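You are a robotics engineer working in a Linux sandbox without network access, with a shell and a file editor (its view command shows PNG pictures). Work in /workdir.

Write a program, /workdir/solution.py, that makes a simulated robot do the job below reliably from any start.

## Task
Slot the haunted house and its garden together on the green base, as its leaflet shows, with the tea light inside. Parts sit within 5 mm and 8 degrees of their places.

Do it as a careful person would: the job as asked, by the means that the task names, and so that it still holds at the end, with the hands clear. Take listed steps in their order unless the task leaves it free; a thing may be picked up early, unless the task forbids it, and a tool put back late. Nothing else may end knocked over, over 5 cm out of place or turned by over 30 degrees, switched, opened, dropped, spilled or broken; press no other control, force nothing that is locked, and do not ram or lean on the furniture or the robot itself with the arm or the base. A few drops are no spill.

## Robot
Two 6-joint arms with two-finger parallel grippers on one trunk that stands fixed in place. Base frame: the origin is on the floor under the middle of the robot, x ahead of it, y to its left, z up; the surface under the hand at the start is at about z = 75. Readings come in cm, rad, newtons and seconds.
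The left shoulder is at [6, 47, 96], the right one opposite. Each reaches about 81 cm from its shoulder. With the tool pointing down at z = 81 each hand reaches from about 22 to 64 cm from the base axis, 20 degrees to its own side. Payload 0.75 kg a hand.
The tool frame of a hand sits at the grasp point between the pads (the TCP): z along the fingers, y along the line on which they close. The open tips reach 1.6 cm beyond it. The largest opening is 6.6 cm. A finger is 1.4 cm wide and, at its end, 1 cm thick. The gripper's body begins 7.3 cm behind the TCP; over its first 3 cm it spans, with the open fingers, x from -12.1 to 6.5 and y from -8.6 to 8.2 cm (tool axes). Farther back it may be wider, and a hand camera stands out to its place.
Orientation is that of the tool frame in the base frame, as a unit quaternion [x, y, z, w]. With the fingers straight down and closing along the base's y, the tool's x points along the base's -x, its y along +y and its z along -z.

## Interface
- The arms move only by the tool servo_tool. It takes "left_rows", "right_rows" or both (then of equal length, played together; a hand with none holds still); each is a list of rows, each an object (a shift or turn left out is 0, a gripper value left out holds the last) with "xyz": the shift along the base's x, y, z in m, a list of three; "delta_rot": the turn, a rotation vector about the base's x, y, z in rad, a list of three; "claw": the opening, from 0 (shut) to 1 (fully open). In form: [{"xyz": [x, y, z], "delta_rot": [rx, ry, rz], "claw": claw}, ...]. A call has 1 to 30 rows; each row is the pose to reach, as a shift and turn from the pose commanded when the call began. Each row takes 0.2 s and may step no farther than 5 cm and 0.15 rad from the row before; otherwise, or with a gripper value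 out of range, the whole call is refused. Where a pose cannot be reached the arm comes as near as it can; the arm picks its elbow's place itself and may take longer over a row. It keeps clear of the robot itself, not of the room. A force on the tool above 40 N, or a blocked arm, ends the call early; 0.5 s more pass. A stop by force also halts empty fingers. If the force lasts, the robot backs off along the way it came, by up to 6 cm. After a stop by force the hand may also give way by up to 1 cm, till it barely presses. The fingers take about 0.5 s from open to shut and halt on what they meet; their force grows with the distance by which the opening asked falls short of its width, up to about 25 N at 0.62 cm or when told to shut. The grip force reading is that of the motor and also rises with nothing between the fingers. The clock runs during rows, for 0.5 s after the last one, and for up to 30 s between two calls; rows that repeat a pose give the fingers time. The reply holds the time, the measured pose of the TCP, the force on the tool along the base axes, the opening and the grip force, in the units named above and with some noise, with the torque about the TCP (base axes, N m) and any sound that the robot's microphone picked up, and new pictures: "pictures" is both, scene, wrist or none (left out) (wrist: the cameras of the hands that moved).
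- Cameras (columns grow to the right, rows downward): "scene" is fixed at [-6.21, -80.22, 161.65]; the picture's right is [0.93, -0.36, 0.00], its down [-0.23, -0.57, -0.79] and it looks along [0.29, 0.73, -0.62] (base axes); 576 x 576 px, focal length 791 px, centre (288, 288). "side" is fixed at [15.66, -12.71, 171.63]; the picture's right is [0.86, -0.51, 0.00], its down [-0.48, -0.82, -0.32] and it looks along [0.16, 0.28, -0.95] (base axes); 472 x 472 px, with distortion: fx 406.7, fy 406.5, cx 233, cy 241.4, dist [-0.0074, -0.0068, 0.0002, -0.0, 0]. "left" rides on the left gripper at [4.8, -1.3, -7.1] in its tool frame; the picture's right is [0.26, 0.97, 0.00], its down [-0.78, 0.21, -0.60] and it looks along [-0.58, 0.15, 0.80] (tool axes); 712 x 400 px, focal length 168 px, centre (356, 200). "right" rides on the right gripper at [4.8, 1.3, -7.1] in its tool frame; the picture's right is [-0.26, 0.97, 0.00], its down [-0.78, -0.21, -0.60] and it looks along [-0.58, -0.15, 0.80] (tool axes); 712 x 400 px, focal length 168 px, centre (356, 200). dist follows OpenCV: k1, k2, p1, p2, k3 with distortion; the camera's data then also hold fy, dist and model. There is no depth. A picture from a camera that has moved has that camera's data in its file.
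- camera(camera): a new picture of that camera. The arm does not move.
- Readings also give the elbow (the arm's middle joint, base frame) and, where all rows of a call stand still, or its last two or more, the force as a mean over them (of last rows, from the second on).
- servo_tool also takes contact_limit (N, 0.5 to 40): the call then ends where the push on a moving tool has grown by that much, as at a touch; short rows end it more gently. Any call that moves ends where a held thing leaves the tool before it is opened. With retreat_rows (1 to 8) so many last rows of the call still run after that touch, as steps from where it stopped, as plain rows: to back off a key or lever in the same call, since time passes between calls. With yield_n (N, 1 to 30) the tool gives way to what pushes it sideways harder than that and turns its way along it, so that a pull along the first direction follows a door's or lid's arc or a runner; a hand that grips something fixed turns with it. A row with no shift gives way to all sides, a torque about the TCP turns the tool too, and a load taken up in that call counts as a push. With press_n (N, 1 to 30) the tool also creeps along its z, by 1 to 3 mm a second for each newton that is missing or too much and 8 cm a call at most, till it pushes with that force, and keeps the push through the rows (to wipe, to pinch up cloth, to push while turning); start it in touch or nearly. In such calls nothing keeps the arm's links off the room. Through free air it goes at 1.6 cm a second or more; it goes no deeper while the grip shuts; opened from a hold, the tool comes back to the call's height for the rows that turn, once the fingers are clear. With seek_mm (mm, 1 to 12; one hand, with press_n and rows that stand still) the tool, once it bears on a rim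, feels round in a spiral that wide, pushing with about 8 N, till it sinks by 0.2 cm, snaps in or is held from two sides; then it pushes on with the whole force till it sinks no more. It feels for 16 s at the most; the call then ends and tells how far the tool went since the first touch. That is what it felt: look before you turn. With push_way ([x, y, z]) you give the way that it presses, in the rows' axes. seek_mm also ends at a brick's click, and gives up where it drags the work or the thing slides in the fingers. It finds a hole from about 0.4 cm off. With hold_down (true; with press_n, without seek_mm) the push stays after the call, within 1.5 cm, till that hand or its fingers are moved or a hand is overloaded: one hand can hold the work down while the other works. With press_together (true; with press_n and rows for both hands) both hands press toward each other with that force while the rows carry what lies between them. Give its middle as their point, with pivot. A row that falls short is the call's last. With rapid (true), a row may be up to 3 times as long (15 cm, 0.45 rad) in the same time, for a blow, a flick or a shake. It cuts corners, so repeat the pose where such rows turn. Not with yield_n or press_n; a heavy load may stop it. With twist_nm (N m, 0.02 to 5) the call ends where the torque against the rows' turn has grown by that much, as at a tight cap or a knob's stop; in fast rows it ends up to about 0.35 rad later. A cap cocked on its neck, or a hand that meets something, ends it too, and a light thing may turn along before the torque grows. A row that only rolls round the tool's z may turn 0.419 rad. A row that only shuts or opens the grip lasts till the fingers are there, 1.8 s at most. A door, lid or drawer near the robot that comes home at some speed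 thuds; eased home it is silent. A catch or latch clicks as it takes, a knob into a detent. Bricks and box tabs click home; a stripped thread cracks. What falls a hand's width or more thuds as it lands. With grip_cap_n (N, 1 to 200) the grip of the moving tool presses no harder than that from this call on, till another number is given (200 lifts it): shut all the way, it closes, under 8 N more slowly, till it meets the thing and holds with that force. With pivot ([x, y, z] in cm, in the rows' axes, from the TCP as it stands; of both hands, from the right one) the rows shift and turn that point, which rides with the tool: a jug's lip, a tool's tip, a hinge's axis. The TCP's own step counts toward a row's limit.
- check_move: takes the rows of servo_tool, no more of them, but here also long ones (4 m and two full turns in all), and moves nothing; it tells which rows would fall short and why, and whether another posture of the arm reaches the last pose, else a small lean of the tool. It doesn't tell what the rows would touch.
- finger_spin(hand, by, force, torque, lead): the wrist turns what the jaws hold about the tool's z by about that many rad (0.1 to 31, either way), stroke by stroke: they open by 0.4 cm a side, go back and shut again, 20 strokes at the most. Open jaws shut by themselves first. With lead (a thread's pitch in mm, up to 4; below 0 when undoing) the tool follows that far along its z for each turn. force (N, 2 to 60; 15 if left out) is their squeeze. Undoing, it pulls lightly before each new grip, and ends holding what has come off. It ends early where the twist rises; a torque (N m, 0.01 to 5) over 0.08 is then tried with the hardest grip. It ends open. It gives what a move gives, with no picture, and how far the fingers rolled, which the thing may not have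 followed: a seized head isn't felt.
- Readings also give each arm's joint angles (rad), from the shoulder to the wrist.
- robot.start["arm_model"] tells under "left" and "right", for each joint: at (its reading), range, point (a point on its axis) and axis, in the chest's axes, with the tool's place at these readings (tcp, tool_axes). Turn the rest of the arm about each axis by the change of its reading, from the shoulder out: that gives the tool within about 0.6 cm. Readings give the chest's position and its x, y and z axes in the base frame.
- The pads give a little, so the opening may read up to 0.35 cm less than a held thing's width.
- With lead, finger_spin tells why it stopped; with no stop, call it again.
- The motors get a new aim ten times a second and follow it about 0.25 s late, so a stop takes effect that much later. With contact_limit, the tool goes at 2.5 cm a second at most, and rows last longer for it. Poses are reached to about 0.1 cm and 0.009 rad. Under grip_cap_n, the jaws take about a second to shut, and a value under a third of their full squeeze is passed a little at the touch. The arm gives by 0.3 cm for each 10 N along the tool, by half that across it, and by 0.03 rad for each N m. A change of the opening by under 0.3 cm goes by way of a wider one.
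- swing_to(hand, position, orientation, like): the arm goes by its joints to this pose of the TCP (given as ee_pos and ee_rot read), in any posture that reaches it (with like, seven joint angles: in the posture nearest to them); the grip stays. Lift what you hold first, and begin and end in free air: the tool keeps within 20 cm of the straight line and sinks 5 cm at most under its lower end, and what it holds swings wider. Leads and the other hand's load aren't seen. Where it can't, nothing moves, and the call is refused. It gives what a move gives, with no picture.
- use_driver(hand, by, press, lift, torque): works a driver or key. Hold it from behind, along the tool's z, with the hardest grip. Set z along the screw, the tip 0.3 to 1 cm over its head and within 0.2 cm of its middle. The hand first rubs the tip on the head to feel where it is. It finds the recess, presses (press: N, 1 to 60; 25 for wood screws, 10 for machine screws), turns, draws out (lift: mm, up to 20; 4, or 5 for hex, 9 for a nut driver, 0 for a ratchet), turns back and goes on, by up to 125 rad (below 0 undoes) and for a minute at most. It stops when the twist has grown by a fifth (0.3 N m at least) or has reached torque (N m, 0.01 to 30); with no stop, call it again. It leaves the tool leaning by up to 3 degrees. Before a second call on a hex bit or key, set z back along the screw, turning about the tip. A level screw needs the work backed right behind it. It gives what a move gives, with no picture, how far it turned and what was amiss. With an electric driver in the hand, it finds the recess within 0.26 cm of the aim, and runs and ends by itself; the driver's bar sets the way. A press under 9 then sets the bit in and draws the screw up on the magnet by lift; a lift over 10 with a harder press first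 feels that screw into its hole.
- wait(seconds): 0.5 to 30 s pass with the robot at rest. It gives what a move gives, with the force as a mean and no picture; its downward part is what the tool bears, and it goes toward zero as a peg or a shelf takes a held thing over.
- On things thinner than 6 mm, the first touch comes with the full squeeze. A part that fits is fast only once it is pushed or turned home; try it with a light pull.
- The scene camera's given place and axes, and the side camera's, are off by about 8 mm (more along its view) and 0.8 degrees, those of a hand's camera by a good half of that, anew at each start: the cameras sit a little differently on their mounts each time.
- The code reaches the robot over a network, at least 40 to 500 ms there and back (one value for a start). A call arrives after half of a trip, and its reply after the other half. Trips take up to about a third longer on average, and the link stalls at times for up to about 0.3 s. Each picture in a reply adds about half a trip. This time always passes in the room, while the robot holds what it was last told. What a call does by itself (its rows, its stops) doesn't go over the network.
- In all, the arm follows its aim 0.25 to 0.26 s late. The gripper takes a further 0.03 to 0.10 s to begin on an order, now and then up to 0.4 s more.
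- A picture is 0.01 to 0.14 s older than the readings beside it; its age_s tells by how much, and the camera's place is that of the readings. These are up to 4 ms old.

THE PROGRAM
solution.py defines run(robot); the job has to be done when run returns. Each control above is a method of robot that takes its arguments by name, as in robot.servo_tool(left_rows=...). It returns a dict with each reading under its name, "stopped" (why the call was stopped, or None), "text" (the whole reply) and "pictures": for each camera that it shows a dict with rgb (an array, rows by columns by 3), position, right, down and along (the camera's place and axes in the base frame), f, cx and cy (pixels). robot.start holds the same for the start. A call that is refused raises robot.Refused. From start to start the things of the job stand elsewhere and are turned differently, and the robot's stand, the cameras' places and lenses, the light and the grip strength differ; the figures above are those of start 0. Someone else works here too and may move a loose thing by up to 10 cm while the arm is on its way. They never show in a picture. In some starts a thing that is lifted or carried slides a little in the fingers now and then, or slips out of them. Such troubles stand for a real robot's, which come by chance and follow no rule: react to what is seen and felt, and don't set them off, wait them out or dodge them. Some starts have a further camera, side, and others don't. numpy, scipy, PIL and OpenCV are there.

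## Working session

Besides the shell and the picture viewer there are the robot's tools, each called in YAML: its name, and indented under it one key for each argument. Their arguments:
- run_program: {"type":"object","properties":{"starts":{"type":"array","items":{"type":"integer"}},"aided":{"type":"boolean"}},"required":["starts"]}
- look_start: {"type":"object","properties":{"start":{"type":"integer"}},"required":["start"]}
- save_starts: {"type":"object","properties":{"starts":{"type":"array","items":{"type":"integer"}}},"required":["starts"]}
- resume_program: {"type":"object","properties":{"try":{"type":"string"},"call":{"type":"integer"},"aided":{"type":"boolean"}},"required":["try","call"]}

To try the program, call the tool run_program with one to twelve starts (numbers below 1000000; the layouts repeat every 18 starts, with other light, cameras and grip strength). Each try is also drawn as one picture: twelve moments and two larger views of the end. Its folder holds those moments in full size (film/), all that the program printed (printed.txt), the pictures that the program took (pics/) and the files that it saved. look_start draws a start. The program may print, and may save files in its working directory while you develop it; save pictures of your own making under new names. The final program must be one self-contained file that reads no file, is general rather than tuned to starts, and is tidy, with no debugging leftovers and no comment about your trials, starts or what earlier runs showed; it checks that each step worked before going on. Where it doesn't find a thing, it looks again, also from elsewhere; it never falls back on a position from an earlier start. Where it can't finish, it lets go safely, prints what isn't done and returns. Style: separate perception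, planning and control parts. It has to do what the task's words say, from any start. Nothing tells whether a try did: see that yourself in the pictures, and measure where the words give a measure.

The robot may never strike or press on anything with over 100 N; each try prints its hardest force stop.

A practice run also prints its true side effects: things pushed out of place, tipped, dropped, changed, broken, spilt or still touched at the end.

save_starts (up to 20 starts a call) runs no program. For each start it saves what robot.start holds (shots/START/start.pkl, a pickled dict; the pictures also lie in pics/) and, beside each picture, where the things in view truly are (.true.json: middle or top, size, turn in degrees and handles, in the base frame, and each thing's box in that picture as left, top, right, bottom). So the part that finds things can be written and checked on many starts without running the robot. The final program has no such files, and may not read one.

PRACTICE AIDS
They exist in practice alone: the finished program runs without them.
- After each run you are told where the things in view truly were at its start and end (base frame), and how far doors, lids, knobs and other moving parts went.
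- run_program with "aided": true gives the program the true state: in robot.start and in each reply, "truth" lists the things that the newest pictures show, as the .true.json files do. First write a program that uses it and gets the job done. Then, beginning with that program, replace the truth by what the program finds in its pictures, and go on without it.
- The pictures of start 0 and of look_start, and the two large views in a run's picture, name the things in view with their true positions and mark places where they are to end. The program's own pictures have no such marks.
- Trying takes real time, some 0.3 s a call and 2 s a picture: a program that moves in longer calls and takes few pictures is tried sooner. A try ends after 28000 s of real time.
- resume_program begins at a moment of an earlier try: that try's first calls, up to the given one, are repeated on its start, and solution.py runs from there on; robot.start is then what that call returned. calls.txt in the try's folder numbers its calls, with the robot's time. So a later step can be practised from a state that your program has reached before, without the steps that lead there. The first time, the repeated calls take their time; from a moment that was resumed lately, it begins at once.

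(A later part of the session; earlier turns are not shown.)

View /workdir/dev/a.png

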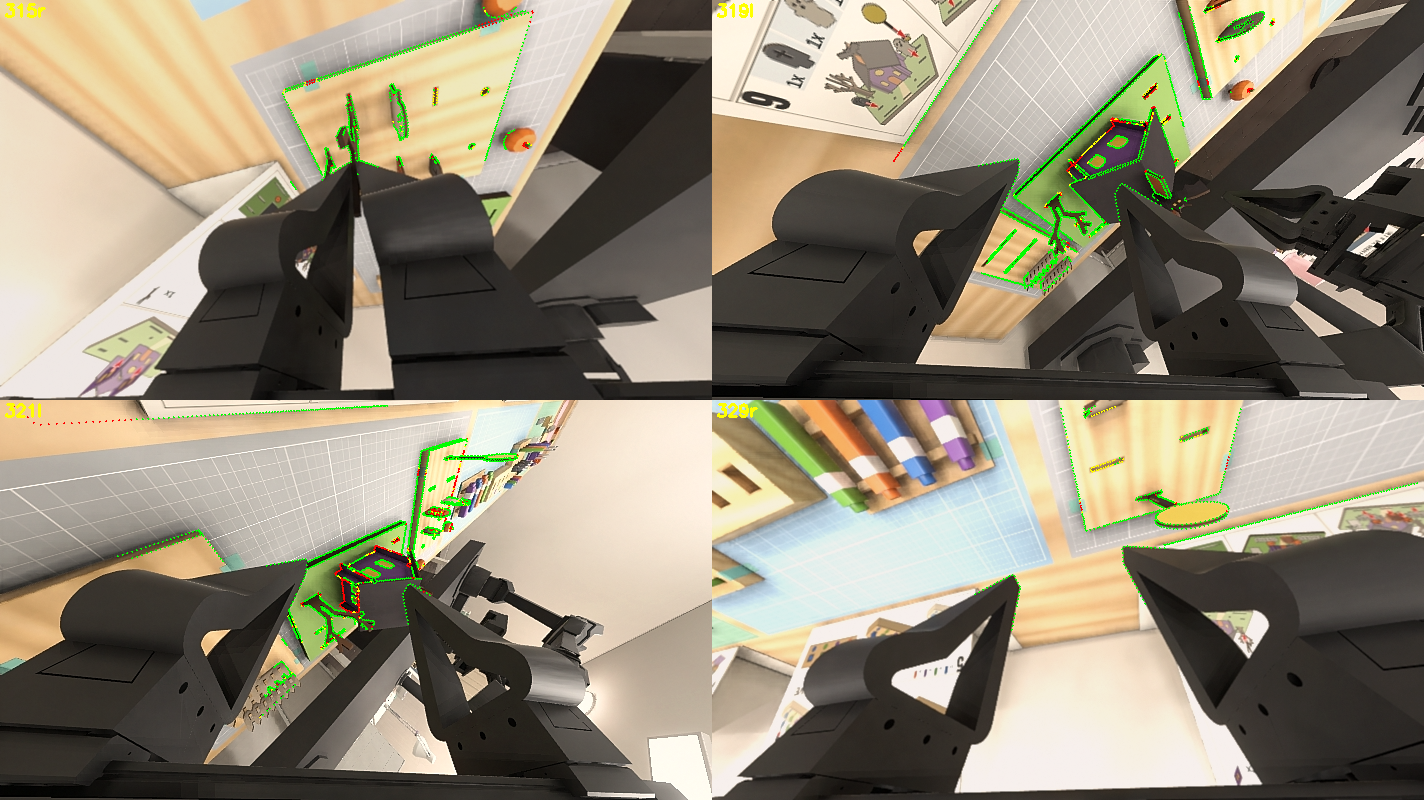

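```bash
cd /workdir; f(){ sed -E 's/base \([0-9]+, [0-9.]+\) //g; s/ +/ /g' | cut -c1-200; }; echo "== 31"; sed -n 362,416p runs/014_start31/printed.txt | f; echo "== 42"; sed -n 1,24p runs/014_start42/printed.txt | f;  sed -n 376,388p runs/014_start42/printed.txt | f; sed -n 457,500p runs/014_start42/printed.txt | f
```

```text
== 31
[417 823s] look l: F (48, 0.89) | r: F (79, 0.85) in base [ 1.02 -10.3 0.02] [-0.11 0.04 -0.39] 
[417 823s] ===== moon 
[417 823s] take moon right lean 27 pinch [0. 0. 8.6] at [48.45 -8.87 76.49] tilt 0 -> base True
[419 827s] look r: F (124, 0.83) in base [ 15.48 -28.52 0. ] [-0.09 0.04 -2.08] 
[420 830s] settle 1 calls -> 0.2 [-0.01 -0.06 0.06] [-0.14 0.19 0.12]
[421 832s] line True asked [ 0.06 0.05 -3.16] got [-0.14 -0.14 -3.35] force [-4.6, -2.8, 0.8] gap 1.89
[423 834s] settle 2 calls -> 0.8 [ 0.13 0.1 -0.03] [-0.04 1.41 0.38]
[424 836s] grip -> 0.00 gap 0.24 force 32.9
[427 840s] look r: F (117, 0.87) in base [ 15.94 -28.27 3.73] [-0.17 0.01 -1.58] tip [-0.03 -0. 8.57] lean 29 True 
[427 840s] put moon right base True [ 6.4 -10.3 0. ]
[430 846s] look l: F (60, 0.88) | r: F (125, 0.79) in base [ 6.45 -10.73 3.58] [-0.91 -0.49 -0.15] tip [-0.01 0.15 8.45] lean 28 True 
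[431 849s] settle 1 calls -> 0.5 [-0.05 -0.04 -0.11] [-0.22 0.22 -0.09]
[432 850s] look r: F (121, 0.83) in base [ 6.61 -10.17 1.59] [ 0.39 -0.57 0.29] tip [-0.01 0.11 8.47] lean 29 True 
[433 852s] settle 1 calls -> 0.9 [0.08 0.03 0.2 ] [ 0.08 -0.49 0.59]
[434 853s] dip True asked 0.51 got [ 0.05 -0.03 -0.35] force [-2.2, -1.7, 0.9]
[435 854s] line True asked [ 0. 0. -0.85] got [ 0.12 -0.09 -0.71] force [-0.3, 0.9, 2.0] gap 0.24
[436 855s] line True asked [-0.12 0.09 -0.85] got [ 0.02 0.02 -0.23] force [1.0, 0.7, 9.4] gap 0.25
[437 856s] line True asked [-0.14 0.07 -0.85] got [-0.01 0.08 -0.06] force [0.8, 0.3, 9.2] gap 0.25
[438 857s] look l: F (45, 0.85) | r: F (105, 0.77) in base [ 6.44 -10.31 0.03] [-0. 0.79 -1.43] tip [0.01 0.17 8.48] lean 30 True 
[438 857s] sits -> True h 0.03 [0.12 1.63]
[440 861s] grip -> 1.10 gap 1.15 force 0.1
[442 864s] look l: F (58, 0.82) | r: F (107, 0.74) in base [ 6.43 -10.35 0.02] [-0.12 1.58 -0.53] 
[442 864s] ===== first pumpkin 
[442 864s] search ('first pumpkin', array([27.08, -1.73, 76.83]))
[442 864s] park left
[445 874s] look r: 
[447 878s] look r: 
[447 878s] find first pumpkin 2 True None [27.11 -1.67 75.72] [-1.67 0.1 0.31] tilt 2 1.1s
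[447 878s] take first pumpkin left lean 28 pinch [ 0. -0.23 0.65] at [27.11 -1.67 75.72] tilt 2 -> base True
[447 878s] park right
[451 894s] find second pumpkin 1 False 0.4s
[451 894s] look l: F (12, 0.56) in base [ -5.53 -20.46 -0.71] [-0.37 -0.36 -2.17] [('l', 'second pumpkin', (54, 0.14))]
[451 894s] find first pumpkin 1 True None [27.19 -1.62 75.9 ] [ 1.51 -0.52 -0.56] tilt 2 0.6s
[452 896s] settle 1 calls -> 0.4 [-0.1 0.1 -0.02] [-0.18 -0.2 0.08]
[453 898s] line True asked [-0.05 -0.11 -2.69] got [-0.14 -0.08 -2.58] force [1.2, -0.7, 1.9] gap 5.22
[454 900s] find second pumpkin 1 False 0.5s
[454 900s] look l: F (10, 0.23) in base [ -5.4 -20.32 -0.62] [ 1.54 -0.71 -3.03] 
[454 900s] find first pumpkin 1 False 0.5s
first pumpkin: it is not where it was
[455 903s] search ('first pumpkin', array([27.19, -1.65, 76.9 ]))
[455 903s] park left
[459 915s] look r: 
[461 922s] find second pumpkin 1 False 0.4s
[461 922s] look r: 
[461 922s] find first pumpkin 2 True None [27.04 -1.73 75.83] [-0.03 0.62 -1.05] tilt 1 1.1s
[461 922s] take first pumpkin left lean 28 pinch [ 0. -0.23 0.65] at [27.04 -1.73 75.83] tilt 1 -> base True
[461 922s] park right
[465 938s] look l: F (10, 0.67) in base [ -5.52 -20.48 -0.67] [-0.66 0.53 -3.52] 
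[466 940s] settle 1 calls -> 0.5 [-0.08 0.1 -0.15] [-0.14 -0.25 0.04]
[467 942s] line True asked [-0. -0.1 -2.58] got [-0.13 -0.03 -2.55] force [-3.7, 7.6, 1.4] gap 5.22
[468 943s] look l: F (8, 0.44) in base [ -5.52 -20.47 -0.67] [-0.66 0.52 -3.53] 
[468 943s] find first pumpkin 1 False 0.7s
first pumpkin: it is not where it was
[469 946s] search ('first pumpkin', array([27.11, -1.78, 76.85]))
[469 946s] park left
== 42
[0 0s] survey 
[3 6s] look l: base None | r: base None 
[3 6s] find base 2 True None [28.5 16.3 76.5] [ 0.01 -0. 0.13] tilt 0 2.2s
[3 6s] find wall rack 2 True None [32.09 39.28 76.5 ] [ 0.01 -0. -0.09] tilt 0 1.7s
[3 6s] find garden rack 2 True None [34.97 -9.49 76.5 ] [-0.01 -0.01 0.64] tilt 0 1.8s
[6 17s] look l: | r: 
[6 17s] find roof 4 True None [44.02 20. 79.94] [ 0.02 -0.02 -90.47] tilt 0 3.8s
[6 17s] find tea light 4 True None [44.36 6.18 75.03] [-0. -0.01 -3.69] tilt 0 1.7s
[6 17s] find first pumpkin 4 True None [ 34.45 -21.02 75.95] [ 0.5 -0.01 0.28] tilt 0 2.7s
[6 17s] find second pumpkin 4 False 2.7s
[6 17s] find second pumpkin 2 True None [ 27.2 -39.51 75.63] [-26.28 39.33 59.89] tilt 45 1.4s
[6 17s] survey -> base [28.69 16.04 76.5 ] [ 0.06 -0.01 -0.13]
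wall rack [32.36 39.09 76.49] [-0.02 -0.01 -0.1 ]
garden rack [34.83 -9.52 76.47] [-0.09 -0.01 -0.18]
leaflet [51.11 14.43 74.83] [-0.18 0.9 0.74]
roof [44.08 19.92 79.93] [ 0.03 -0.02 -90.58]
tea light [44.37 6.13 75.03] [-0. -0.01 -3.14]
first pumpkin [ 34.46 -21.04 75.96] [ 0.5 -0.01 0.27]
second pumpkin [ 27.2 -39.51 75.63] [-26.28 39.33 59.89]
{'left': array([-0.17, -0.21, -0.07, 1.35, -0.94, -5.13]), 'right': array([-0.65, -0.29, 0.42, -0.12, 0.91, 3.1 ])}
[6 17s] ===== tea light 
[6 17s] take tea light left lean 0 pinch [0. 0. 1.1] at [44.37 6.13 75.03] tilt 0 -> base True
[8 50s] look l: F (61, 0.81) in base [15.75 -9.87 -1.48] [-0.08 0.04 -3.03] 
[9 52s] settle 1 calls -> 0.3 [-0.05 -0.02 -0.01] [-0.77 0.34 -0.29]
[439 850s] ===== second pumpkin 
[440 852s] search ('second pumpkin', array([ 27.15, -38.67, 76.33]))
[442 857s] find second pumpkin 1 False 0.5s
[442 857s] look r: 
[444 862s] find second pumpkin 1 False 0.7s
[444 862s] look r: 
[444 862s] find second pumpkin 2 False 1.2s
[446 868s] look r: 
[448 872s] look r: 
[448 872s] find second pumpkin 2 True None [ 26.81 -37.99 75.67] [ 29.54 40.07 -66.27] tilt 47 1.1s
second pumpkin: no grip was found for it
[448 872s] search ('second pumpkin', array([ 27.04, -38.69, 76.35]))
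[450 878s] find second pumpkin 1 False 0.5s
[504 1024s] ===== gate 
[504 1024s] take gate right lean 27 pinch [0. 0. 3.3] at [35.02 -5.02 76.41] tilt 0 -> base True
[507 1036s] look r: F (75, 0.85) in base [ 6.49 -21.51 0.02] [0.22 0.15 0.01] 
[508 1037s] settle 1 calls -> 0.5 [-0.18 0.05 -0.04] [-0.22 0.03 0.56]
[509 1039s] line True asked [ 0.04 -0.18 -1.96] got [-0.16 -0.19 -1.95] force [-0.2, 1.0, 1.6] gap 1.96
[511 1042s] settle 2 calls -> 0.5 [0.08 0.06 0.02] [-0.09 -0.18 -0.55]
[512 1043s] grip -> 0.00 gap 0.21 force 21.7
[515 1046s] look r: F (48, 0.84) in base [ 6.6 -21.57 3.72] [ 0.07 0.16 -0.49] tip [ 0. -0.1 3.24] lean 27 True 
[515 1046s] put gate right base True [-7.4 0. -0. ]
[515 1046s] park left
[521 1066s] look l: F (47, 0.65) | r: F (42, 0.61) in base [-7.61 -2.98 6.38] [-1.44 -0.25 0.74] tip [-0.04 0.15 2.81] lean 28 True 
[522 1068s] settle 1 calls -> 0.5 [-0.1 -0.12 -0.27] [-0.69 0.52 0.24]
[527 1074s] settle 5 calls -> 0.7 [-0.04 0.05 0.11] [-0.05 0.14 -0.07]
[528 1075s] look r: F (48, 0.86) in base [-7.26 0.17 1.22] [-0.61 -0.21 0.21] tip [-0.04 -0.03 2.95] lean 29 True 
[533 1080s] settle 5 calls -> 1.2 [-0.06 -0.15 -0.12] [ 1.34 -0.47 0.39]
[534 1082s] dip True asked 0.82 got [-0.02 -0. -0.4 ] force [0.4, -1.9, 3.4]
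[535 1083s] STOP stopped in row 1 (right hand): the force on the tool changed by as much as was asked; the commanded pose now l
[535 1083s] dip False asked 0.42 got [-0.03 -0.09 0.02] force [-1.3, -5.4, -0.6]
[536 1084s] line True asked [ 0. 0. -0.85] got [ 0.14 0.14 -0.06] force [-0.2, -6.5, 9.4] gap 0.2
[537 1086s] look l: F (30, 0.74) | r: F (45, 0.75) in base [-7.23 -0.18 1.2 ] [-5.69 0.42 0.85] tip [-0.03 0.17 2.88] lean 33 True 
[537 1086s] sits -> False h 1.20 [1.21 5.77]
[540 1090s] look l: F (42, 0.58) | r: F (45, 0.75) in base [-7.14 0.07 2.12] [-5.45 0.81 0.91] tip [-0.04 0.19 2.85] lean 33 True 
[542 1092s] settle 2 calls -> 0.6 [-0.02 0.03 -0.09] [ 2.25 -0.88 -0.03]
[543 1093s] settle 1 calls -> 0.4 [ 0.02 0. -0.01] [ 0.4 -0.62 0.16]
[544 1094s] look r: F (51, 0.79) in base [-7.42 0.15 1.56] [-1.93 0.95 0.06] tip [-0.04 0.07 2.8 ] lean 35 True 
[547 1097s] settle 3 calls -> 0.6 [0.04 0.1 0.11] [ 0.28 -0.11 -0.4 ]
[548 1099s] dip True asked 0.60 got [-0.01 -0.02 -0.21] force [0.1, 0.6, 4.0]
[549 1100s] line True asked [ 0. 0. -1.15] got [0.04 0.13 0.01] force [-2.1, -10.0, 12.6] gap 0.2
[550 1101s] look l: F (34, 0.66) | r: F (44, 0.78) in base [-7.26 0.1 1.3 ] [ 1.27 -0.07 1. ] tip [-0.03 0.2 2.81] lean 35 True 
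[550 1101s] sits -> False h 1.30 [1.31 1.62]
[553 1105s] look l: F (38, 0.65) | r: F (43, 0.81) in base [-7.29 -0. 1.56] [1.23 0.05 1.02] tip [-0.04 0.2 2.82] lean 34 True 
[558 1111s] settle 5 calls -> 3.5 [-0.25 -0.01 -0.05] [-0.5 -0.6 0.27]
[559 1112s] look r: F (45, 0.82) in base [-7.18 0.29 1.66] [ 1.27 0.8 -0.31] tip [-0.03 0.12 2.8 ] lean 34 True 
[561 1114s] settle 2 calls -> 0.6 [ 0.04 0.05 -0.01] [-0.17 -0.85 -0.53]
[562 1115s] dip True asked 0.72 got [ 0. 0.01 -0.21] force [0.4, -1.9, 2.1]
[563 1116s] dip True asked 0.51 got [-0. 0.04 0.03] force [-1.7, -5.3, 4.1]
[564 1117s] dip True asked 0.53 got [0.04 0.05 0.02] force [-0.8, -8.5, 8.6]
[565 1118s] line True asked [ 0. 0. -1.45] got [-0.06 0.3 -0.58] force [-2.4, -7.3, 14.2] gap 0.23
[566 1119s] line True asked [ 0.06 -0.3 -1.43] got [ 0.02 -0.02 -0.72] force [-3.1, -8.3, 14.1] gap 0.2
[567 1120s] TEXT right hand out of reach, approached as far as the arm can: row 2 (row 2: the arm would meet the robot's body; short by 0.6 cm and 0.0 rad)
[567 1120s] line True asked [ 0.04 -0.28 -1.44] got [0.02 0.03 0.02] force [-2.7, -6.8, 14.9] gap 0.2
[568 1121s] look l: F (12, 0.31) | r: F (58, 0.76) in base [-7.34 -0.79 0.96] [-24.87 -0.73 -1.82] tip [-0.03 0.43 2.32] lean 60 True 
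[568 1121s] sits -> False h 0.96 [ 0.79 24.95]
[571 1126s] look l: F (21, 0.45) | r: F (55, 0.79) in base [-7.33 -0.78 1.02] [-23.57 -0.8 -1.88] tip [-0.04 0.41 2.27] lean 57 True 
```

```bash
cd /workdir; python3 dev/lk.py 14.31 451,454 2 full 1; cp dev/a.png dev/b.png; python3 dev/lk.py 14.42 3r,6r,537,550l,568l 2 full 1; python3 -c "
import cv2,numpy as np
cv2.imwrite('dev/a.png',np.vstack([cv2.imread('dev/b.png'),cv2.imread('dev/a.png')]))"
```

```text
(no output)
```

View /workdir/dev/a.png

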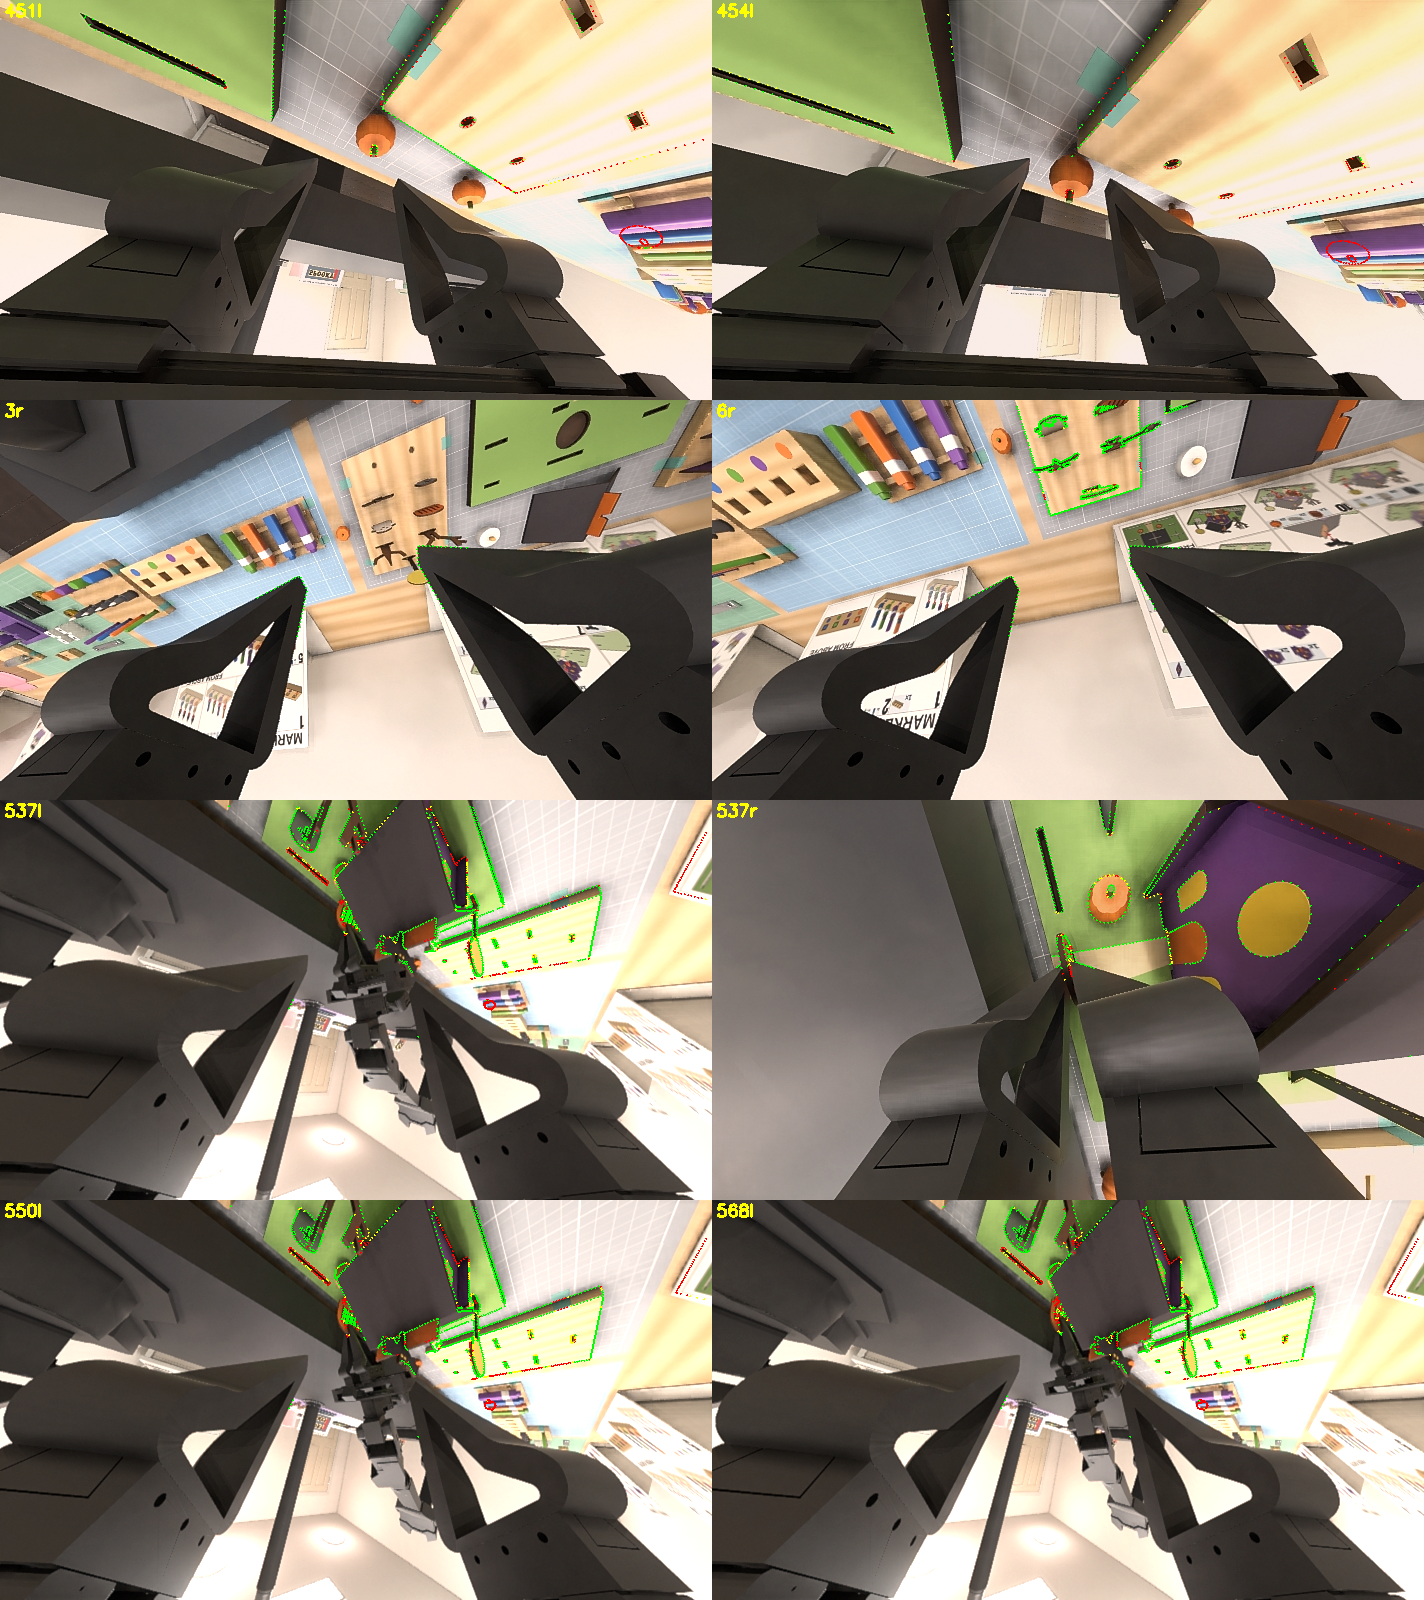

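```bash
cd /workdir; sed -n 322,370p dev/src/m2_perception.py; python3 dev/lk.py 14.42 528r,537r,544r,550r 4 both 5
```

```text
    for index, (owner, solid, frame) in enumerate(items):
        if owner == name and solid.material[0] != HIDDEN:
            relative = to_camera @ frame
            facing = solid.normal @ inverse(relative)[:3, 3] > solid.offset
            chosen = facing[solid.edge_face] & (solid.material[solid.edge_face] != OPEN)
            pieces.append(np.c_[apply(relative, solid.edge_point[chosen]),
                                solid.edge_step[chosen] @ relative[:3, :3].T,
                                solid.material[solid.edge_face[chosen]], np.full(chosen.sum(), index)])
    table = np.concatenate(pieces)
    table = table[(table[:, 2] > 1.5) & view.holds(view.project(table[:, :3]), 5)]
    point, step, (own_material, own_item) = table[:, :3], table[:, 3:6], table[:, 6:].T
    pixel = view.project(point)
    run = view.project(point + step / 2) - view.project(point - step / 2)
    normal = unit(np.c_[-run[:, 1], run[:, 0]])
    probes = pixel[:, None] + PROBES[:, None] * normal[:, None]
    item, material, rise, _ = (found.reshape(-1, len(PROBES))
                               for found in render(view, camera, items, probes.reshape(-1, 2)))
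    material = np.where(material == PAPER, OPEN, material) if name != "leaflet" else material
    colour = shaded(material, rise)
    bias, contrast, blend = blurred_edges(colour, view.blur)
    good = ((item[:, INSIDE] == own_item) & (material[:, INSIDE] == own_material) & (contrast > 22) &
            (material[:, INSIDE] != material[:, INSIDE + 1]) & (material[:, 1:-1] != HIDDEN).all(1))
    pull = np.c_[normal * view.focal, -(normal * (pixel - view.middle)).sum(1)] / point[:, 2:]
    to_thing = inverse(world.frame(name, view)) @ camera
    pull = pull @ to_thing[:3, :3].T
    rows = np.c_[pull, np.cross(apply(to_thing, point), pull)]
    weight = np.minimum(np.linalg.norm(run, axis=1) / 3, 2) * np.clip(contrast / 80, 0.3, 1)
    known = (blend * (material != OPEN)[:, None]).sum(2) > 0.7
    return Edges(*(column[good] for column in (
        pixel + bias[:, None] * normal, normal, rows, weight, blend @ colour, known)))


TONE_ERROR = np.array([0.36, 0.14, 0.165])


def edge_candidates(view, edges, reach, most=4):
    """The offsets along each normal at which the picture has an edge, and how well each fits."""
    offsets = np.arange(-2 * reach - 5, 2 * reach + 6) / 2
    line = edges.pixel[:, None] + offsets[:, None] * edges.normal[:, None]
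    along = (edges.normal[:, ::-1] * [1, -1])[:, None]
    profile = sum(view.sample(line + shift * along) for shift in (-0.8, 0, 0.8)) / 3
    slope = 2 * np.linalg.norm(gaussian_filter1d(profile, 1.2, axis=1, order=1), axis=2)
    before, at, after = slope[:, 3:-5], slope[:, 4:-4], slope[:, 5:-3]
    tones = tone(gaussian_filter1d(profile, 0.8, axis=1), 30)
    misfit = np.stack([tones[:, 1:-7], tones[:, 7:-1]], 2) - tone(edges.colour, 30)[:, None]
    cost = (((misfit / TONE_ERROR) ** 2).sum(3) * edges.known[:, None]).sum(2) / 2
    step_cost = (((misfit[:, :, 0] - misfit[:, :, 1]) / TONE_ERROR) ** 2).sum(2)
    cost += np.where(edges.known.all(1)[:, None], step_cost / 2, cost + 0.5)
    brightness = (profile[:, 4:-4].mean(2) + 40) / 140
```

View /workdir/dev/a.png

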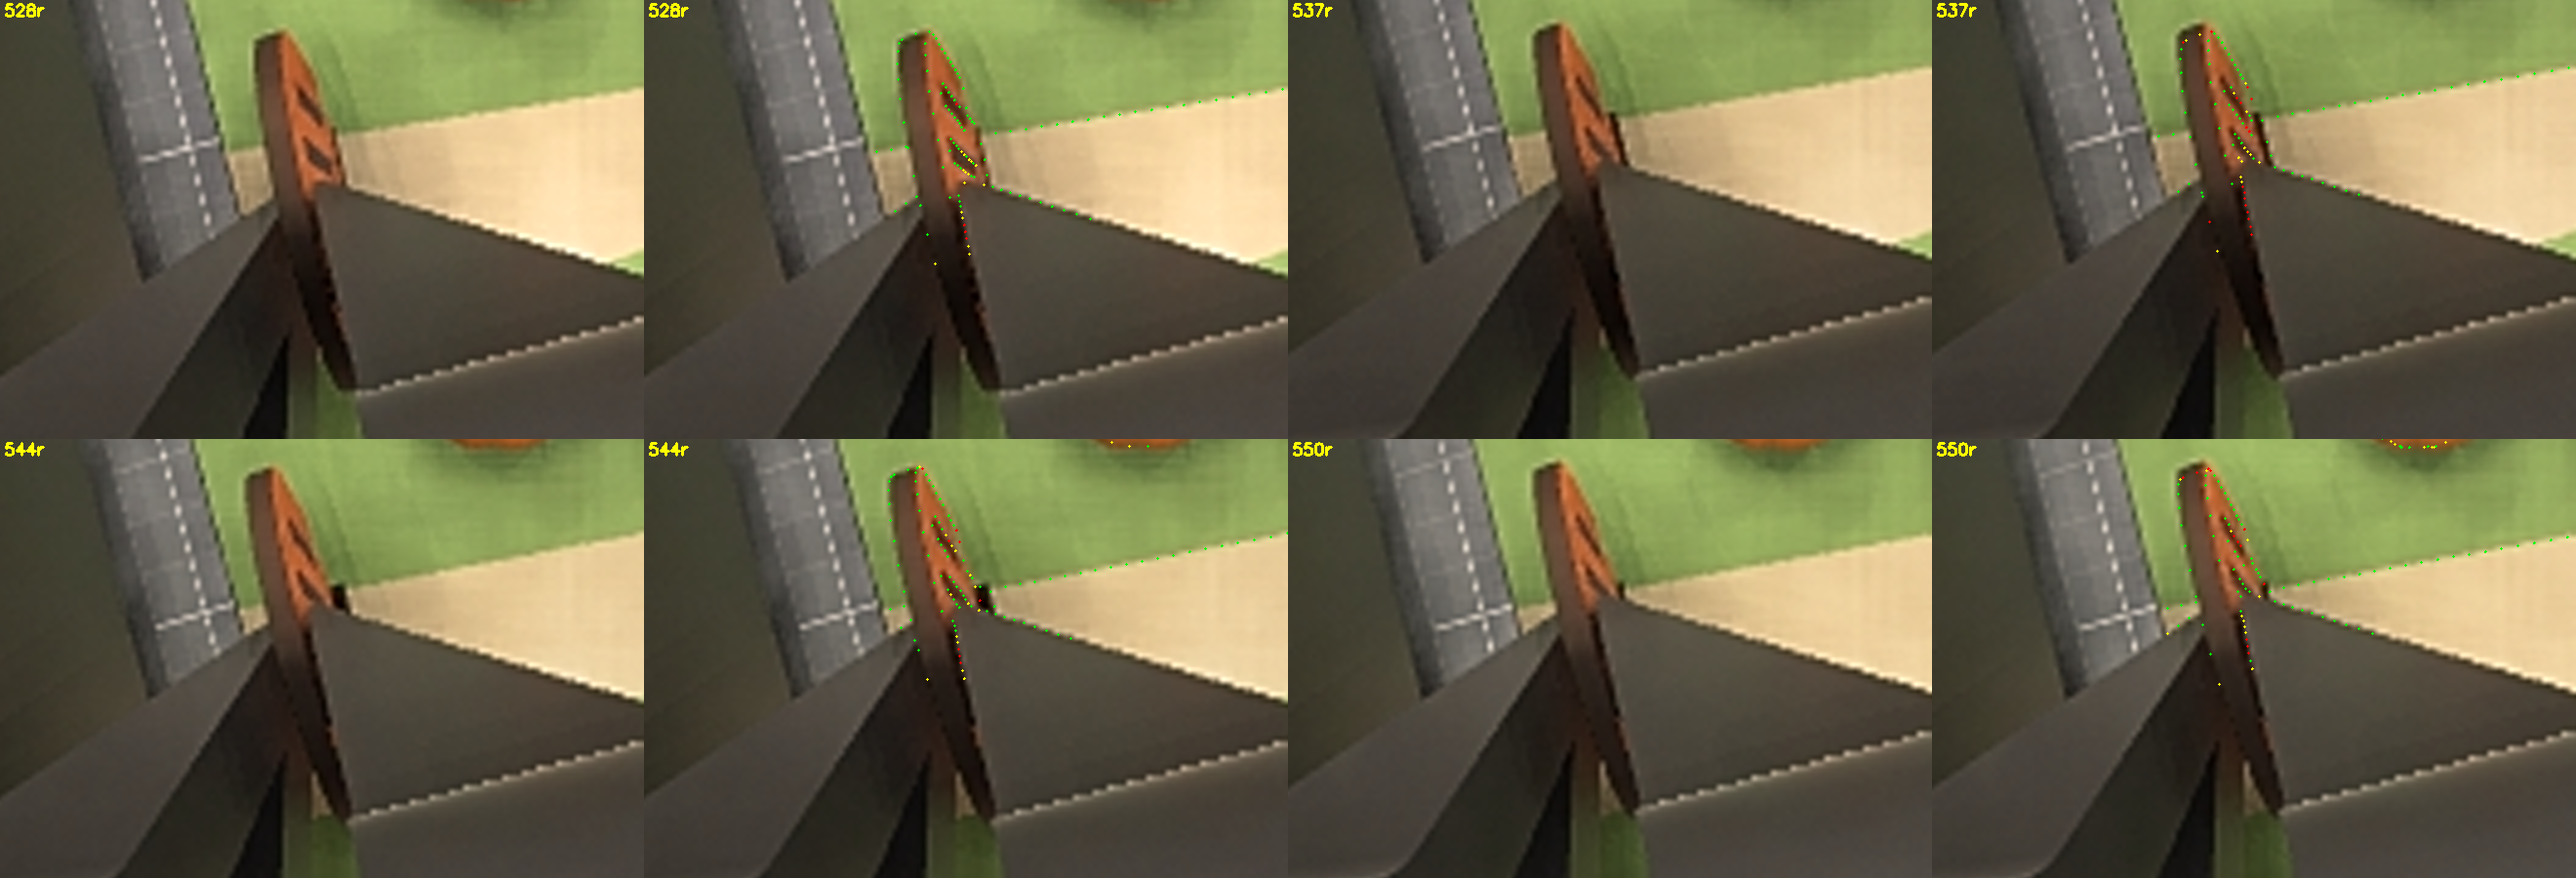

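```bash
cd /workdir; f(){ sed -E 's/base \([0-9]+, [0-9.]+\) //g; s/ +/ /g' | grep -v "settle" | cut -c1-190; }; echo "== 32"; sed -n 6,56p runs/014_start32/printed.txt | f; echo "== 37"; sed -n 583,690p runs/014_start37/printed.txt | f | grep -v "row 1 (row 1"
```

```text
== 32
[6 17s] look l: | r: 
[6 17s] find roof 4 True None [58.42 6. 79.92] [ -0.04 -0.03 -94.1 ] tilt 0 3.3s
[6 17s] find tea light 4 False 1.8s
[6 17s] find first pumpkin 4 True None [ 53.73 -26.26 76.1 ] [-41.17 36.36 90.44] tilt 49 2.9s
[6 17s] find second pumpkin 4 True None [ 33.64 -15.72 75.72] [ 0.81 -0.77 -0.37] tilt 1 3.1s
[6 17s] find tea light 2 False 1.1s
[6 17s] search ('tea light',)
[8 33s] look l: 
[10 36s] look l: 
[10 36s] find tea light 2 False 1.2s
[12 41s] look r: 
[14 45s] look r: 
[14 45s] find tea light 2 False 1.1s
[16 50s] look r: 
[18 55s] look r: 
[18 55s] find tea light 2 True None [ 62.46 -22.48 75.02] [ 0. -0.01 1.49] tilt 0 1.1s
[18 55s] survey -> base [40.97 11.38 76.5 ] [ 0.01 -0. -0.27]
wall rack [46.45 34.43 76.51] [0.05 0.06 0.67]
garden rack [ 49.61 -14.11 76.49] [-0.08 0.06 0.71]
leaflet [65.74 10.18 74.78] [-0.25 1.1 0.63]
roof [58.27 6.32 79.92] [ 0. 0.02 -94.44]
tea light [ 62.46 -22.48 75.02] [ 0. -0.01 1.49]
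first pumpkin [ 53.61 -25.71 76.15] [-39.42 34.85 91.67]
second pumpkin [ 33.63 -15.19 75.81] [0.55 0.21 1.29]
{'left': array([-0.77, -0.09, -0.24, 2.03, 1.82, 1.18]), 'right': array([ 1.35, -0.17, 0.53, -3.5 , -1.3 , 0.96])}
[18 55s] ===== tea light 
[18 55s] take tea light right lean 27 pinch [ 0. -0.23 1.15] at [ 62.46 -22.48 75.02] tilt 0 -> base False
[21 67s] look r: F (68, 0.88) in base [ 21.71 -33.69 -1.47] [ 0.02 -0.02 1.53] 
[23 70s] line True asked [-0.15 -0.14 -3.51] got [-0.16 -0.24 -3.08] force [0.2, -2.8, 10.1] gap 6.31
[24 71s] find second pumpkin 1 True None [ 53.53 -24.94 75.85] [-1.56 -1.78 7.82] tilt 2 0.7s
[24 71s] look r: F (73, 0.82) in base [ 21.69 -33.7 -1.44] [ 0.05 -0.05 0.89] 
[29 76s] STOP stopped in row 1 (right hand): the force on the tool passed its limit at 40 N (the readings are from after the
[29 76s] grip -> 0.00 gap 5.3 force 0.1
[32 80s] look r: F (79, 0.34) in base [ 22.22 -33.56 2.51] [ 0.5 -0.3 0.64] tip [-0.02 -0.06 1.6 ] lean 30 False 
[32 80s] put tea light right base False [ -5.47 -10.97 -0. ]
[36 92s] look l: F (4, 0.0) | r: F (103, 0.17) in base [ -5.39 -11.33 3.32] [ -2.67 -2.58 -59.85] tip [-0.02 -0.06 1.6 ] lean 30 False 
[39 97s] look r: F (81, 0.01) in base [ -5.35 -10.83 0.38] [ 0.86 0.64 -59.87] tip [-0.02 -0.06 1.6 ] lean 30 False [('r', 'leaflet', (70, 0.29))]
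[40 98s] dip True asked 0.58 got [-0.02 -0.16 -0.51] force [0.4, 0.9, 1.6]
[41 99s] line True asked [ 0. 0. -0.26] got [ 0.01 -0.12 -0.34] force [0.3, -0.1, 1.2] gap 5.3
[42 100s] look l: F (18, 0.11) | r: F (66, 0.01) in base [ -5.38 -11.05 -0.46] [ 0.24 0.35 -59.64] tip [-0.02 -0.07 1.61] lean 30 False 
[42 100s] sits -> True h -0.46 [0.48 0.4 ]
[44 103s] grip -> 4.90 gap 4.92 force 0.1
[46 105s] look l: F (24, 0.02) | r: F (59, 0.02) in base [ -5.47 -10.97 -0. ] [ -0. -0. -60.] 
[46 105s] find tea light 2 False 0.6s
tea light: it did not stay where it was put
[46 105s] search ('tea light', array([35.39, 0.54, 78.44]))
== 37
[747 1218s] look l: 
[749 1223s] look l: 
[749 1223s] find first pumpkin 2 True None [36.91 0.62 77.22] [ 74.21 -3.27 -162.75] tilt 49 1.3s
[749 1223s] take first pumpkin left lean 13 pinch [0. 0.29 0.7 ] at [36.91 0.62 77.22] tilt 49 -> base True
[752 1235s] look l: F (65, 0.84) in base [ -4.65 -10.98 0.94] [ 71.49 0.65 -157.47] 
[754 1239s] line True asked [ 0.05 -0.07 -2.42] got [-0.04 0.15 -2.43] force [-1.5, 1.9, 1.3] gap 5.16
[755 1240s] look l: F (65, 0.71) in base [ -4.65 -10.98 0.85] [ 71.26 1.01 -157.14] 
[757 1242s] grip -> 0.00 gap 2.59 force 25.6
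[760 1245s] look l: F (55, 0.69) in base [ -4.71 -11.2 3.5 ] [ 70.68 -0.5 -156.91] tip [ 0.28 -0.04 0.68] lean 36 True 
[760 1245s] put first pumpkin left base True [-3.9 4.2 0. ]
[765 1262s] look r: F (23, 0.82) | l: F (57, 0.58) in base [-6.42 3.06 10.15] [ 2.85 2.57 32.01] tip [ 0.25 -0.02 0.78] lean 36 True [('l', 'forked tree', (104, 0.13))]
[768 1268s] look l: F (56, 0.47) in base [-3.76 4.12 1.41] [-0.29 -0.98 27.43] tip [ 0.28 -0.03 0.62] lean 36 True 
[770 1271s] STOP stopped in row 1 (left hand): the force on the tool changed by as much as was asked; the commanded pose now li
[770 1271s] dip False asked 0.72 got [0.08 0.03 0.02] force [-0.8, -0.4, 1.2]
[771 1272s] line True asked [ 0. 0. -0.85] got [ 0.13 0.06 -0.16] force [-3.9, 5.1, 14.0] gap 2.59
[772 1273s] line True asked [-0.13 -0.06 -0.85] got [ 0.25 0.07 -0.13] force [-3.9, 6.0, 13.9] gap 2.59
[773 1274s] line True asked [-0.39 -0.13 -0.84] got [ 0.18 0.02 -0.08] force [-2.5, 5.2, 12.9] gap 2.59
[774 1274s] look r: F (10, 0.59) | l: F (67, 0.56) in base [-3.51 4.2 1.27] [-1.97 17.68 29.05] tip [ 0.47 -0.07 0.55] lean 55 True 
[774 1274s] sits -> False h 1.27 [ 1.4 17.6]
[777 1278s] look r: F (11, 0.5) | l: F (67, 0.58) in base [-3.65 4.27 1.79] [-2.42 18.95 29.18] tip [ 0.52 -0.09 0.47] lean 56 True 
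[781 1283s] look l: F (71, 0.48) in base [-3.86 4. 1.33] [-0.28 -0.22 29.94] tip [ 0.52 -0.09 0.46] lean 56 True [('l', 'forked tree', (77, 0.05))]
[782 1285s] dip True asked 0.73 got [-0.09 0.12 -0.59] force [-0.6, 1.8, 3.2]
[783 1286s] line True asked [ 0. 0. -1.15] got [ 0.03 -0.02 -0.31] force [-5.3, 6.1, 16.2] gap 2.6
[784 1287s] line True asked [-0.03 0.02 -1.13] got [ 0.04 -0.04 -0.02] force [-6.7, 7.8, 20.2] gap 2.6
[785 1288s] look r: F (13, 0.63) | l: F (74, 0.41) in base [-3.83 4.18 0.25] [ 1.09 -0.1 29.62] tip [ 0.4 -0.08 0.65] lean 57 True [('l', 'forked tree', (55, 0.06)), ('l', 'tall tree', (192,
[785 1288s] sits -> True h 0.25 [0.27 1.08]
[787 1291s] grip -> 3.86 gap 3.95 force 0.2
[789 1295s] look r: F (22, 0.6) | l: F (30, 0.54) in base [-3.83 4.02 0.09] [10.4 1.61 30.31] [('l', 'forked tree', (104, 0.09)), ('l', 'tall tree', (55, 0.27))]
[789 1295s] find first pumpkin 2 False 1.1s
[790 1298s] search ('first pumpkin', array([39.28, 15.25, 77.5 ]))
[792 1303s] look l: [('l', 'tall tree', (150, 0.11)), ('l', 'first side wall', (41, 0.32))]
[794 1307s] look l: [('l', 'forked tree', (136, 0.02)), ('l', 'tall tree', (82, 0.24))]
[794 1307s] find first pumpkin 2 True base [39.23 15.48 76.62] [13.26 0.62 25.1 ] tilt 13 1.2s
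[794 1307s] take first pumpkin left lean 28 pinch [0. 0.29 0.7 ] at [39.23 15.48 76.62] tilt 13 -> base True
[796 1315s] look l: F (31, 0.48) in base [-3.85 4.08 0.19] [13.57 1.54 31.51] [('l', 'forked tree', (113, 0.1)), ('l', 'tall tree', (83, 0.22))]
[796 1315s] find first pumpkin 1 True base [39.15 15.56 76.46] [14.2 1.45 25.81] tilt 14 0.5s
[799 1323s] line True asked [-0.08 -0.08 -2.84] got [-0.03 0.01 -2.52] force [-4.9, 7.3, 9.5] gap 5.15
[804 1328s] grip -> 0.00 gap 2.64 force 26.1
[807 1333s] look l: F (60, 0.5) in base [-5.12 3.64 12.15] [16.66 5.3 35.16] tip [ 0.26 -0.48 0.16] lean 39 True [('l', 'forked tree', (145, 0.12))]
[807 1333s] put first pumpkin left base False [ -4.73 -10.97 0.66]
[807 1333s] park right
[814 1357s] look r: F (27, 0.44) | l: F (60, 0.52) in base [ -5.19 -10.41 3.8 ] [ 49.1 -24.44 -110.97] tip [ 0.28 -0.46 0.19] lean 39 True [('r', 'tall tree', (78, 0.18)), ('l', 'tall tree',
[816 1360s] look l: F (55, 0.47) in base [ -5.01 -11.02 0.81] [ 33.31 -17.52 -113.51] tip [ 0.17 -0.2 0.05] lean 23 True [('l', 'tall tree', (163, 0.01))]
[819 1364s] look r: F (18, 0.52) | l: F (63, 0.46) in base [ -5.15 -11.14 1.08] [ 27.12 -17.78 -119.02] tip [-0.04 0.14 0.03] lean 3 True [('r', 'tall tree', (75, 0.17)), ('l', 'tall tree', 
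[820 1367s] TEXT left hand out of reach, approached as far as the arm can: row 7 (row 7: the arm would meet the other arm; short by 0.1 cm and 0.07 rad)
[826 1372s] look l: F (63, 0.37) in base [ -4.64 -10.98 1.61] [ 46.31 -27.31 -113.48] tip [-0.03 0.14 0.03] lean 4 False [('l', 'tall tree', (329, 0.06))]
first pumpkin: it is not seen in the fingers
[828 1374s] look l: F (63, 0.4) in base [ -4.74 -10.89 3.38] [ 45.91 -26.86 -113.09] tip [-0.03 0.14 0.03] lean 4 False [('l', 'tall tree', (364, 0.04))]
[828 1374s] put first pumpkin left base False [ -4.73 -10.97 0.66]
[828 1374s] park right
first pumpkin: the arm could not make way
[829 1378s] look l: F (55, 0.46) in base [ -4.52 -10.92 3.83] [ 69.81 -39.5 -102.58] tip [ 0.19 -0.24 0.04] lean 25 True [('l', 'tall tree', (381, 0.04))]
[829 1378s] put first pumpkin left base False [ -4.73 -10.97 0.66]
[832 1383s] look r: F (27, 0.45) | l: F (61, 0.5) in base [ -5.07 -11.07 4.03] [ 49.97 -29.54 -111.8 ] tip [ 0.19 -0.26 -0. ] lean 26 True [('r', 'tall tree', (78, 0.22)), ('l', 'tall tree',
[835 1388s] look l: F (59, 0.4) in base [ -4.4 -11.1 1.04] [ 50.49 -30.06 -111.14] tip [ 0.19 -0.26 -0. ] lean 26 False [('l', 'tall tree', (276, 0.01))]
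[836 1389s] dip True asked 0.58 got [ 0.01 -0.07 -0.24] force [-2.6, 3.2, 4.3]
[837 1390s] line True asked [ 0. 0. -0.54] got [ 0.09 -0.08 0. ] force [-4.0, 6.4, 10.2] gap 2.64
[838 1391s] look r: F (17, 0.42) | l: F (57, 0.37) in base [ -4.24 -11.24 0.83] [ 50.78 -30.73 -111.31] tip [ 0.19 -0.26 -0. ] lean 26 False [('r', 'tall tree', (78, 0.22)), ('l', 'tall tree
[838 1391s] sits -> True h 0.17 [0.56 1.87]
[840 1393s] grip -> 3.86 gap 3.85 force 0.0
[842 1396s] look r: F (30, 0.66) | l: F (52, 0.65) in base [ -4.07 -11.09 0.75] [ 49.03 -26.62 -111. ] [('r', 'tall tree', (73, 0.21)), ('l', 'tall tree', (253, 0.02))]
[842 1396s] search ('first pumpkin', array([36.9 , 1. , 77.86]))
[844 1399s] look l: [('l', 'tall tree', (174, 0.02))]
[844 1399s] park right
[845 1402s] TEXT right hand out of reach, approached as far as the arm can: row 6 (row 6: the arm would meet the other arm; short by 1.8 cm and 0.0 rad)
first pumpkin: the arm could not make way
[846 1405s] search ('first pumpkin', array([36.98, 0.99, 77.81]))
[848 1406s] look l: [('l', 'tall tree', (181, 0.03))]
[848 1406s] park right
[851 1414s] look l: 
[851 1414s] find first pumpkin 2 False 0.9s
[853 1418s] look l: [('l', 'forked tree', (41, 0.03)), ('l', 'tall tree', (64, 0.03))]
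[855 1422s] look l: [('l', 'forked tree', (141, 0.05)), ('l', 'tall tree', (96, 0.07)), ('l', 'first pumpkin', (45, 0.33))]
[855 1422s] find first pumpkin 2 True None [37.26 0.19 77.28] [-53.11 37.34 96.12] tilt 57 1.1s
[855 1422s] take first pumpkin left lean 16 pinch [0. 0.35 0.75] at [37.26 0.19 77.28] tilt 57 -> base True
[858 1442s] look l: F (59, 0.67) in base [ -4.4 -11.87 1.04] [-58.59 33.59 101.2 ] 
[860 1446s] line True asked [ 0.07 -0. -2.49] got [ 0.05 -0.05 -2.45] force [1.1, -0.5, 1.7] gap 5.15
[861 1447s] look l: F (74, 0.78) in base [ -4.22 -11.82 1.08] [-73.74 24.64 95.15] 
first pumpkin: it lies otherwise than it did
[862 1449s] search ('first pumpkin', array([36.93, 1.03, 77.9 ]))
[864 1452s] look l: 
[866 1456s] look l: 
[866 1456s] find first pumpkin 2 True None [37.45 0.1 77.48] [-73.21 28.89 87.81] tilt 70 1.4s
```

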